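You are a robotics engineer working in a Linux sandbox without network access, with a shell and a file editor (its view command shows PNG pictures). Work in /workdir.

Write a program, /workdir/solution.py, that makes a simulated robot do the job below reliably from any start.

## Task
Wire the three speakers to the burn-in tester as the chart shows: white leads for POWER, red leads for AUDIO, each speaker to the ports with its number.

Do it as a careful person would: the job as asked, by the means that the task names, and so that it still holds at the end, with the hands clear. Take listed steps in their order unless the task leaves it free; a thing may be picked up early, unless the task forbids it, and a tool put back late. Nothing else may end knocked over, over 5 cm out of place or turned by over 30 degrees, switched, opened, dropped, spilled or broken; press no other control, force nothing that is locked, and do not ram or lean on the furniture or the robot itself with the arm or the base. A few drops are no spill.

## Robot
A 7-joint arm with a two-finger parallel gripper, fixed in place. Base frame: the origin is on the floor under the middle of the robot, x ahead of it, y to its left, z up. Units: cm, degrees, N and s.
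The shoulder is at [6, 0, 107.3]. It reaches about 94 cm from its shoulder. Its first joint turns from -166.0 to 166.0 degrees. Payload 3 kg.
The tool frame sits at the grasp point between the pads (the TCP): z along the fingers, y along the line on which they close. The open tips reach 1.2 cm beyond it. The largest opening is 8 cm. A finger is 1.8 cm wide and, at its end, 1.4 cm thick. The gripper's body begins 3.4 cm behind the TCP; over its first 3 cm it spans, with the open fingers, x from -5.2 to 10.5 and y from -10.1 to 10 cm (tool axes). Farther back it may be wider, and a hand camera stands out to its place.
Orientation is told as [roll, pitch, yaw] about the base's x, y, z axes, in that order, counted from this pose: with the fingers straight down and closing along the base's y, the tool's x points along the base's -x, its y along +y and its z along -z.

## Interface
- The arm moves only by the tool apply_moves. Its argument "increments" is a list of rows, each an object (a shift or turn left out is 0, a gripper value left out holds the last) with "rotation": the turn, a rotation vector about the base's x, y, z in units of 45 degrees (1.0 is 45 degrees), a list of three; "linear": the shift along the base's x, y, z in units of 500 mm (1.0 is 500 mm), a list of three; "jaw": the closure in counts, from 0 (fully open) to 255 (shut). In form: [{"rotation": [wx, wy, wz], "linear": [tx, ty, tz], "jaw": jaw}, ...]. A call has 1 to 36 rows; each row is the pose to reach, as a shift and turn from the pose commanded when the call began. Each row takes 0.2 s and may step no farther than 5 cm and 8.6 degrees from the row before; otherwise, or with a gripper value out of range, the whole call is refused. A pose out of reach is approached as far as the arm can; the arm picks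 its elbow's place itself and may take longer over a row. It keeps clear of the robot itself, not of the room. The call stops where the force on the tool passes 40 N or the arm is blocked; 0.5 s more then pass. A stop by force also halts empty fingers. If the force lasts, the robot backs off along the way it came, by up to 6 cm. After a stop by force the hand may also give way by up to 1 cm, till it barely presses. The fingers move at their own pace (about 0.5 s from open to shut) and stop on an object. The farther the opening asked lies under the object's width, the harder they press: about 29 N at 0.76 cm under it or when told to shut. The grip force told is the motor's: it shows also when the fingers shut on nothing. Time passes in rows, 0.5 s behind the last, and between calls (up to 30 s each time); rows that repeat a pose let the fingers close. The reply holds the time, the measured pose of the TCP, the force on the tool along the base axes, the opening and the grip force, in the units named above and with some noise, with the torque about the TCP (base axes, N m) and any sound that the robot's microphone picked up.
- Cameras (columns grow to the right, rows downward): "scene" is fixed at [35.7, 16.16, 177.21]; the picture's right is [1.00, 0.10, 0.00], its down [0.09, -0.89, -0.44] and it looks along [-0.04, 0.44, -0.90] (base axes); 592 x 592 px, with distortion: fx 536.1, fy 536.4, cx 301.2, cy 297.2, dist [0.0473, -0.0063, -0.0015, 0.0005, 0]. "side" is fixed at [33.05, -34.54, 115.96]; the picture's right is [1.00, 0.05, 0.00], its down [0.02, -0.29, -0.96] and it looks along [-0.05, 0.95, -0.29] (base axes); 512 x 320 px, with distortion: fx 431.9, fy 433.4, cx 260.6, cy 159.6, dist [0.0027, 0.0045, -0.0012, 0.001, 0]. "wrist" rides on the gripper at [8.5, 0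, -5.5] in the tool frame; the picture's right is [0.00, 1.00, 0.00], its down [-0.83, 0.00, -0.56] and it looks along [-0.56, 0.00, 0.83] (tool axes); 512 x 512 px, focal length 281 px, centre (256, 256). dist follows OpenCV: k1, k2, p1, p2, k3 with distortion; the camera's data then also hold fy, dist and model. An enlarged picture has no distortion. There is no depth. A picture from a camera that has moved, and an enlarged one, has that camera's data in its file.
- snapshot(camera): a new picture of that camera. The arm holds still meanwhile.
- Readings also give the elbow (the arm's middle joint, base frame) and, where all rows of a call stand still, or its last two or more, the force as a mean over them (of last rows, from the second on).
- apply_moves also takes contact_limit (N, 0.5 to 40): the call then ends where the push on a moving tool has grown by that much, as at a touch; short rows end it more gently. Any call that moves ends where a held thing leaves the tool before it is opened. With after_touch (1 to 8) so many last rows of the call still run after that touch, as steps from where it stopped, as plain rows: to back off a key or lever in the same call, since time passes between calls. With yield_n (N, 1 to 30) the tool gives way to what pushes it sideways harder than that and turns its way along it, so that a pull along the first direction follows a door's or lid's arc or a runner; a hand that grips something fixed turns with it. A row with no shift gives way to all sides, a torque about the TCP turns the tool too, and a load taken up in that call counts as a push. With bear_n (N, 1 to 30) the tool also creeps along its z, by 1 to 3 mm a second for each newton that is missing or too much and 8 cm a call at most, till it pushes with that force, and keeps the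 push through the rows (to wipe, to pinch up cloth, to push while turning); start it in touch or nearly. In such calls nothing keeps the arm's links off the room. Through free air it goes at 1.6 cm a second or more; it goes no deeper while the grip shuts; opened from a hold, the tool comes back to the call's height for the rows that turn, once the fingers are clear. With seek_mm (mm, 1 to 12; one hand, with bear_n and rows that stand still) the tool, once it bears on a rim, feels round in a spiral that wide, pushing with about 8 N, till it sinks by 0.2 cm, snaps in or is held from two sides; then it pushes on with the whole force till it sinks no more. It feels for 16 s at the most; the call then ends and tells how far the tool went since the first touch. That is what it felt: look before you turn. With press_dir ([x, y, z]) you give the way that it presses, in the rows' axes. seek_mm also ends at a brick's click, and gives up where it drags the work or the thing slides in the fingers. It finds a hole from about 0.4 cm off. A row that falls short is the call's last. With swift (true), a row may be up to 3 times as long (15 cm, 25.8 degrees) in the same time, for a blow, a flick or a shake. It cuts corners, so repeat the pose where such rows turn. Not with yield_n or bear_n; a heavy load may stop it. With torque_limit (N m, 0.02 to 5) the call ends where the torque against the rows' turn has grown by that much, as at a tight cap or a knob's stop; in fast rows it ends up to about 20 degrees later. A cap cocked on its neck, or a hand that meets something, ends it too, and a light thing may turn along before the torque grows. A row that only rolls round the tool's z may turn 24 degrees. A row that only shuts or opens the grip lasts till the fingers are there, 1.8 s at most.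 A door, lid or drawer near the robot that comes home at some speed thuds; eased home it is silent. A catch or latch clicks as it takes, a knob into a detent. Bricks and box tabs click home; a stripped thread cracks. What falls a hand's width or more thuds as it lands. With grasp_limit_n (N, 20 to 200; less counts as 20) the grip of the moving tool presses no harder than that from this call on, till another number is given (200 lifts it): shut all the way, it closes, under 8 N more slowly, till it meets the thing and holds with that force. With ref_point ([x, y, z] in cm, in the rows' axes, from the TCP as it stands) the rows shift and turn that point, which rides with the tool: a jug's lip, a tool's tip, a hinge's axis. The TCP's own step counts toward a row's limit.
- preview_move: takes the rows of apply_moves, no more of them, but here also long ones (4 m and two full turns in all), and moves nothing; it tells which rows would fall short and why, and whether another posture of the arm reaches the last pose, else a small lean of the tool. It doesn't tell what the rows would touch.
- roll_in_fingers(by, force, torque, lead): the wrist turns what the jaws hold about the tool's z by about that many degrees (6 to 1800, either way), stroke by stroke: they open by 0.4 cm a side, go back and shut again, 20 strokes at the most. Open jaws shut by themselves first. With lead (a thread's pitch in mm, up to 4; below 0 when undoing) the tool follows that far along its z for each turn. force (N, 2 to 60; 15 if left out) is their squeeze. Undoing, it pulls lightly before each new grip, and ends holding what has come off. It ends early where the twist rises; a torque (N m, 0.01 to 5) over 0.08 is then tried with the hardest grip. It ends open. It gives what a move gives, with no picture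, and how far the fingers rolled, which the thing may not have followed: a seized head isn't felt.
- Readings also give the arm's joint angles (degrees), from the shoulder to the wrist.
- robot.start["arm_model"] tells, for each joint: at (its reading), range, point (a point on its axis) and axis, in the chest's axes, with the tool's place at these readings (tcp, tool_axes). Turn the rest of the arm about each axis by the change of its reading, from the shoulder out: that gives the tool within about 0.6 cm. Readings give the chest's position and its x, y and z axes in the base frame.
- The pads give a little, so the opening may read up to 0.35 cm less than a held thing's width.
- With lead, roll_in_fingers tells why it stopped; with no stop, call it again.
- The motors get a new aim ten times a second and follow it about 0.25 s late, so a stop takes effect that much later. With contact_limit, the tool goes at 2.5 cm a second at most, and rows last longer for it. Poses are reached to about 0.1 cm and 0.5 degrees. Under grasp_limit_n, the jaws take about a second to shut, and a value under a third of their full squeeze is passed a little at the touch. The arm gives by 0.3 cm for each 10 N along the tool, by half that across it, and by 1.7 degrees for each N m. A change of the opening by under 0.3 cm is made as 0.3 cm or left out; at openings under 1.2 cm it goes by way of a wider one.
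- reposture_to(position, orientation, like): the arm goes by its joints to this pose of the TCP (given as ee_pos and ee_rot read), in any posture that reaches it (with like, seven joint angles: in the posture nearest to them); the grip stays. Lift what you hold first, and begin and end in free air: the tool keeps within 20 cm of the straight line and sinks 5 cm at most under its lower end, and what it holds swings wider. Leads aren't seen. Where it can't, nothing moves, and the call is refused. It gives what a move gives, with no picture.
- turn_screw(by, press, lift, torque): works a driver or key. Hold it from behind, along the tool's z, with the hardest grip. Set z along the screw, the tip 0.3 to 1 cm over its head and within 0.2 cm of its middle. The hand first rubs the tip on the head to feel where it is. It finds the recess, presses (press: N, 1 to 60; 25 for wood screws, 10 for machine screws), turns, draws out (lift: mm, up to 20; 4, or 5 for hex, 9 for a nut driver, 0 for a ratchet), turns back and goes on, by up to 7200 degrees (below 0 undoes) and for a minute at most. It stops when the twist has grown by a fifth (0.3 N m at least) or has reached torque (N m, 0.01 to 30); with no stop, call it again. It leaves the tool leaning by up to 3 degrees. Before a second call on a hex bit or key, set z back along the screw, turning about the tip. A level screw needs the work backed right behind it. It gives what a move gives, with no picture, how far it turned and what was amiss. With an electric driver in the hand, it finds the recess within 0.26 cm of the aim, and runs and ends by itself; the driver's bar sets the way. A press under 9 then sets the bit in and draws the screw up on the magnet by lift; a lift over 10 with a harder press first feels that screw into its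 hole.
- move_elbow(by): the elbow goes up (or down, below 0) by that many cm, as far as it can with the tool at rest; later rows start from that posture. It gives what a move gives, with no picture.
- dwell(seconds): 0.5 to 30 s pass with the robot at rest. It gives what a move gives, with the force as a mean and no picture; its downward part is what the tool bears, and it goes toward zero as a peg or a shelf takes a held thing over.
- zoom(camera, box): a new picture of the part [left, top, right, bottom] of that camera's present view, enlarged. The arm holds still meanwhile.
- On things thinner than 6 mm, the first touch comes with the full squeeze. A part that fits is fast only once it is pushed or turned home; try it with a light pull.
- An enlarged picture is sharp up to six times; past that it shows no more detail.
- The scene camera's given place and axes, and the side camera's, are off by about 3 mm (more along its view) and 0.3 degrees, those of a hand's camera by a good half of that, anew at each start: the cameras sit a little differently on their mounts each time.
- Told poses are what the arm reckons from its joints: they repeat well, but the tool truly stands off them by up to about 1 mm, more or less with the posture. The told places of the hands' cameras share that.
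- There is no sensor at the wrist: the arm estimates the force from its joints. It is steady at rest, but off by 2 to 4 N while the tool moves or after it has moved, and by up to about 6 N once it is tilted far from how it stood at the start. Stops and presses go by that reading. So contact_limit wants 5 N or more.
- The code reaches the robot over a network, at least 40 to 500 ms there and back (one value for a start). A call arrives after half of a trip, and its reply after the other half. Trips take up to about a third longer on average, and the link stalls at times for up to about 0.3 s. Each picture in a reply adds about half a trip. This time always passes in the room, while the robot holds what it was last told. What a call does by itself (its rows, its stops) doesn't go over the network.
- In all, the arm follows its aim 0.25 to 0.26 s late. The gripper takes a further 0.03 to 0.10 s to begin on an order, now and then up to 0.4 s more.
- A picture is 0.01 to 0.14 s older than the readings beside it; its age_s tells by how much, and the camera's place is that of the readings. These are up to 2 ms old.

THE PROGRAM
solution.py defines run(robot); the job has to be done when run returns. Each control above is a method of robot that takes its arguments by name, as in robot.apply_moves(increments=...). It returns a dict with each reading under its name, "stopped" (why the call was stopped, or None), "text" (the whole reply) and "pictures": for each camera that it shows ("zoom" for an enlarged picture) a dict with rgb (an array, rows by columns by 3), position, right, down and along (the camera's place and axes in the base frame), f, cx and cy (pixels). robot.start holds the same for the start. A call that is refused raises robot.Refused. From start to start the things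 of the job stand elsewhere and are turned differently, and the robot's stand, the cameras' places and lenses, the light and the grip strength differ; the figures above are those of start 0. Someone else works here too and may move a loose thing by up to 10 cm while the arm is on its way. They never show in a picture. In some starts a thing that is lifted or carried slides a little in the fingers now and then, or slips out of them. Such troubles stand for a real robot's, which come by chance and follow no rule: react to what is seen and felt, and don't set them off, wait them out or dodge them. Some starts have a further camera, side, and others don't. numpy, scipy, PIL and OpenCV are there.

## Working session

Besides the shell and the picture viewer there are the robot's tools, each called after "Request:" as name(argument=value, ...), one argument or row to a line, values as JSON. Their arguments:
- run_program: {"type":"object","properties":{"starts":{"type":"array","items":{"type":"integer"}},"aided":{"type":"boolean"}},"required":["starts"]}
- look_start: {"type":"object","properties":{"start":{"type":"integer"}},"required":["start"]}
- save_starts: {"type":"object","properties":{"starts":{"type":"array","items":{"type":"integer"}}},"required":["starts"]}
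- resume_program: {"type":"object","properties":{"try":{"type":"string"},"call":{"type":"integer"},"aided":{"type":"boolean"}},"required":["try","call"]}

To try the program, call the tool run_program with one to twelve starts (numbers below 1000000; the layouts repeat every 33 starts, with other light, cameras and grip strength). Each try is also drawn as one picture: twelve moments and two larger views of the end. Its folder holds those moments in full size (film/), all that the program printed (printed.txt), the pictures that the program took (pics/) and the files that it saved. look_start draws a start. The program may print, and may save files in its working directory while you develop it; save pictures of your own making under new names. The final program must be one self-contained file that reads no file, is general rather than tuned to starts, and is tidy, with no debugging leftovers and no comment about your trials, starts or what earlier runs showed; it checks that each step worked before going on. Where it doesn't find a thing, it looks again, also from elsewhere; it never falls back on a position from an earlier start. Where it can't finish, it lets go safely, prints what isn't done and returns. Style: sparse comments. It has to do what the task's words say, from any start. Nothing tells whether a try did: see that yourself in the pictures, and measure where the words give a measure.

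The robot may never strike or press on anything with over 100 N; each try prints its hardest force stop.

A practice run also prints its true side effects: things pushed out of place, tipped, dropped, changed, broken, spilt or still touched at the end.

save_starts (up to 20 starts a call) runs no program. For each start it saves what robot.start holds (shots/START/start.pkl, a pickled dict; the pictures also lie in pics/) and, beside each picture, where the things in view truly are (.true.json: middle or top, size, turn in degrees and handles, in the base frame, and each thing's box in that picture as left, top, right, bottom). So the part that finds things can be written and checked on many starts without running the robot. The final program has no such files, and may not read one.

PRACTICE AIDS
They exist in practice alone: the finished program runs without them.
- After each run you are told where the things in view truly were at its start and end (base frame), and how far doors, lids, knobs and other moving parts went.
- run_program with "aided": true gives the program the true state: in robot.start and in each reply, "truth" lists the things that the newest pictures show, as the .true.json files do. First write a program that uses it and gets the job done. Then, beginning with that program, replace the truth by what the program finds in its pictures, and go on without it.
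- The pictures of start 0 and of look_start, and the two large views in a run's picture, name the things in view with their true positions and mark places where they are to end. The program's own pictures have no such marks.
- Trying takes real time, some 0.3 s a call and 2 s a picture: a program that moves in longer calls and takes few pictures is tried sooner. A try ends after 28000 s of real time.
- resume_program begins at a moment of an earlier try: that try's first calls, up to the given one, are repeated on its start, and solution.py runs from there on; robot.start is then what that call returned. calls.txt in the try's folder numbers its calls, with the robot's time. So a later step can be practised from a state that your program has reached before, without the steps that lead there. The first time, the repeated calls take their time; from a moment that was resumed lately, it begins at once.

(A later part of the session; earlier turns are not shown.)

View /workdir/v/a.png

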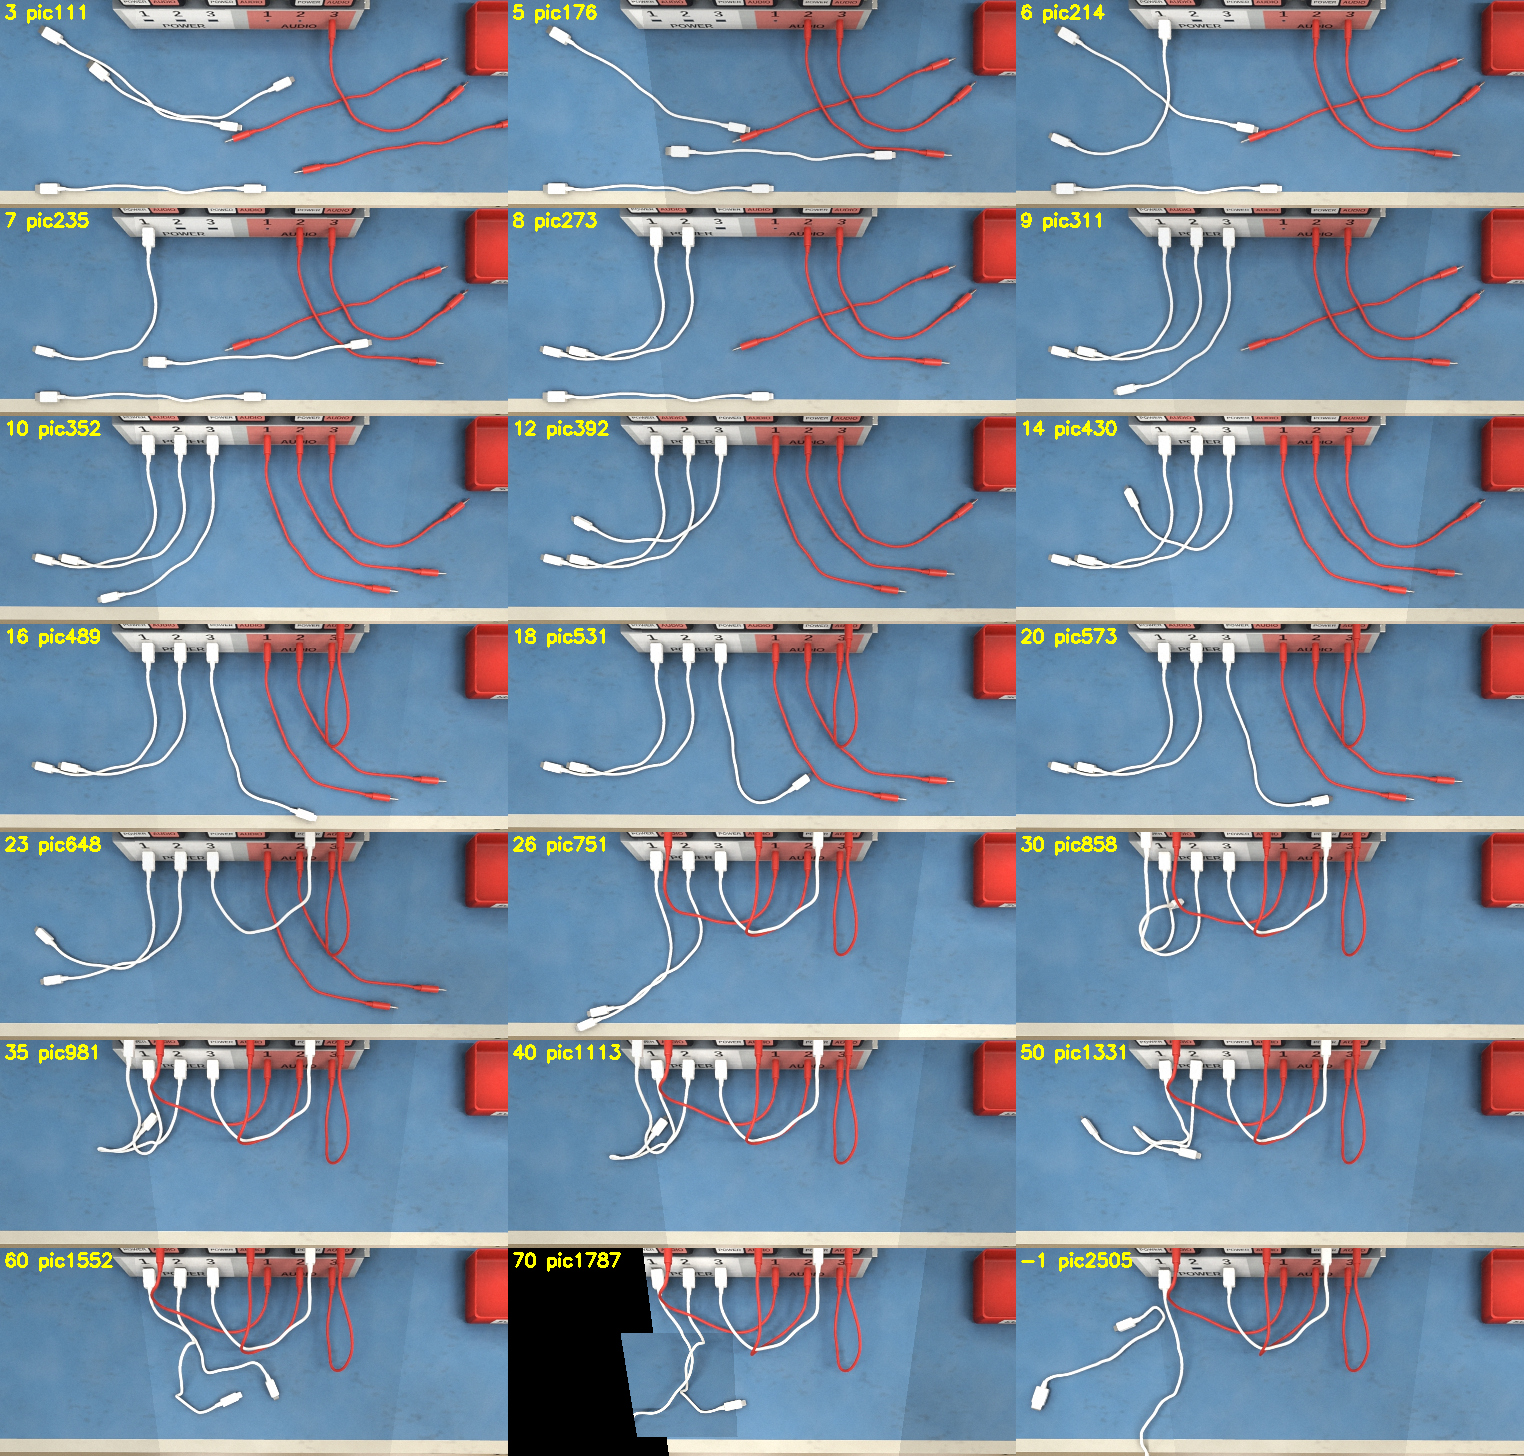

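```bash
cd /workdir && ls -l --time-style=full-iso solution.py keep_final*.py && cmp solution.py keep_final4.py && echo identical; ls -ld --time-style=full-iso $(find . -maxdepth 2 -type d \( -name '*071*' -o -name '*072*' \) | sort) 2>/dev/null | head -40
```

```text
-rw-r--r-- 1 agent agent 82372 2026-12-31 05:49:09.099175787 +0000 keep_final1.py
-rw-r--r-- 1 agent agent 86198 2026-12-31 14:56:34.515652712 +0000 keep_final2.py
-rw-r--r-- 1 agent agent 88585 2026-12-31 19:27:46.485306004 +0000 keep_final3.py
-rw-r--r-- 1 agent agent 89595 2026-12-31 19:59:39.925526629 +0000 keep_final4.py
-rw-r--r-- 1 agent agent 89595 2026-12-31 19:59:39.881053530 +0000 solution.py
identical
drwxr-xr-x 4 agent agent 4096 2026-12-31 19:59:07.773525273 +0000 ./runs/071_start327
drwxr-xr-x 4 agent agent 4096 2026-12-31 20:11:32.877556700 +0000 ./runs/072_start348
drwxr-xr-x 4 agent agent 4096 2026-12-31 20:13:41.957562145 +0000 ./runs/072_start349
drwxr-xr-x 4 agent agent 4096 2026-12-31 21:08:56.233701935 +0000 ./runs/072_start350
drwxr-xr-x 4 agent agent 4096 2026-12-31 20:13:41.461562124 +0000 ./runs/072_start351
drwxr-xr-x 4 agent agent 4096 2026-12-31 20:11:50.621557449 +0000 ./runs/072_start352
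drwxr-xr-x 4 agent agent 4096 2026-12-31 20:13:47.225562367 +0000 ./runs/072_start353
drwxr-xr-x 4 agent agent 4096 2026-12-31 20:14:24.365563933 +0000 ./runs/072_start354
drwxr-xr-x 4 agent agent 4096 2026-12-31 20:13:49.161562448 +0000 ./runs/072_start355
drwxr-xr-x 4 agent agent 4096 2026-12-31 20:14:44.217564771 +0000 ./runs/072_start356
drwxr-xr-x 4 agent agent 4096 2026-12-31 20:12:08.589558207 +0000 ./runs/072_start357
drwxr-xr-x 4 agent agent 4096 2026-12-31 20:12:21.753558762 +0000 ./runs/072_start358
drwxr-xr-x 4 agent agent 4096 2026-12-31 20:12:33.824090557 +0000 ./runs/072_start359
```

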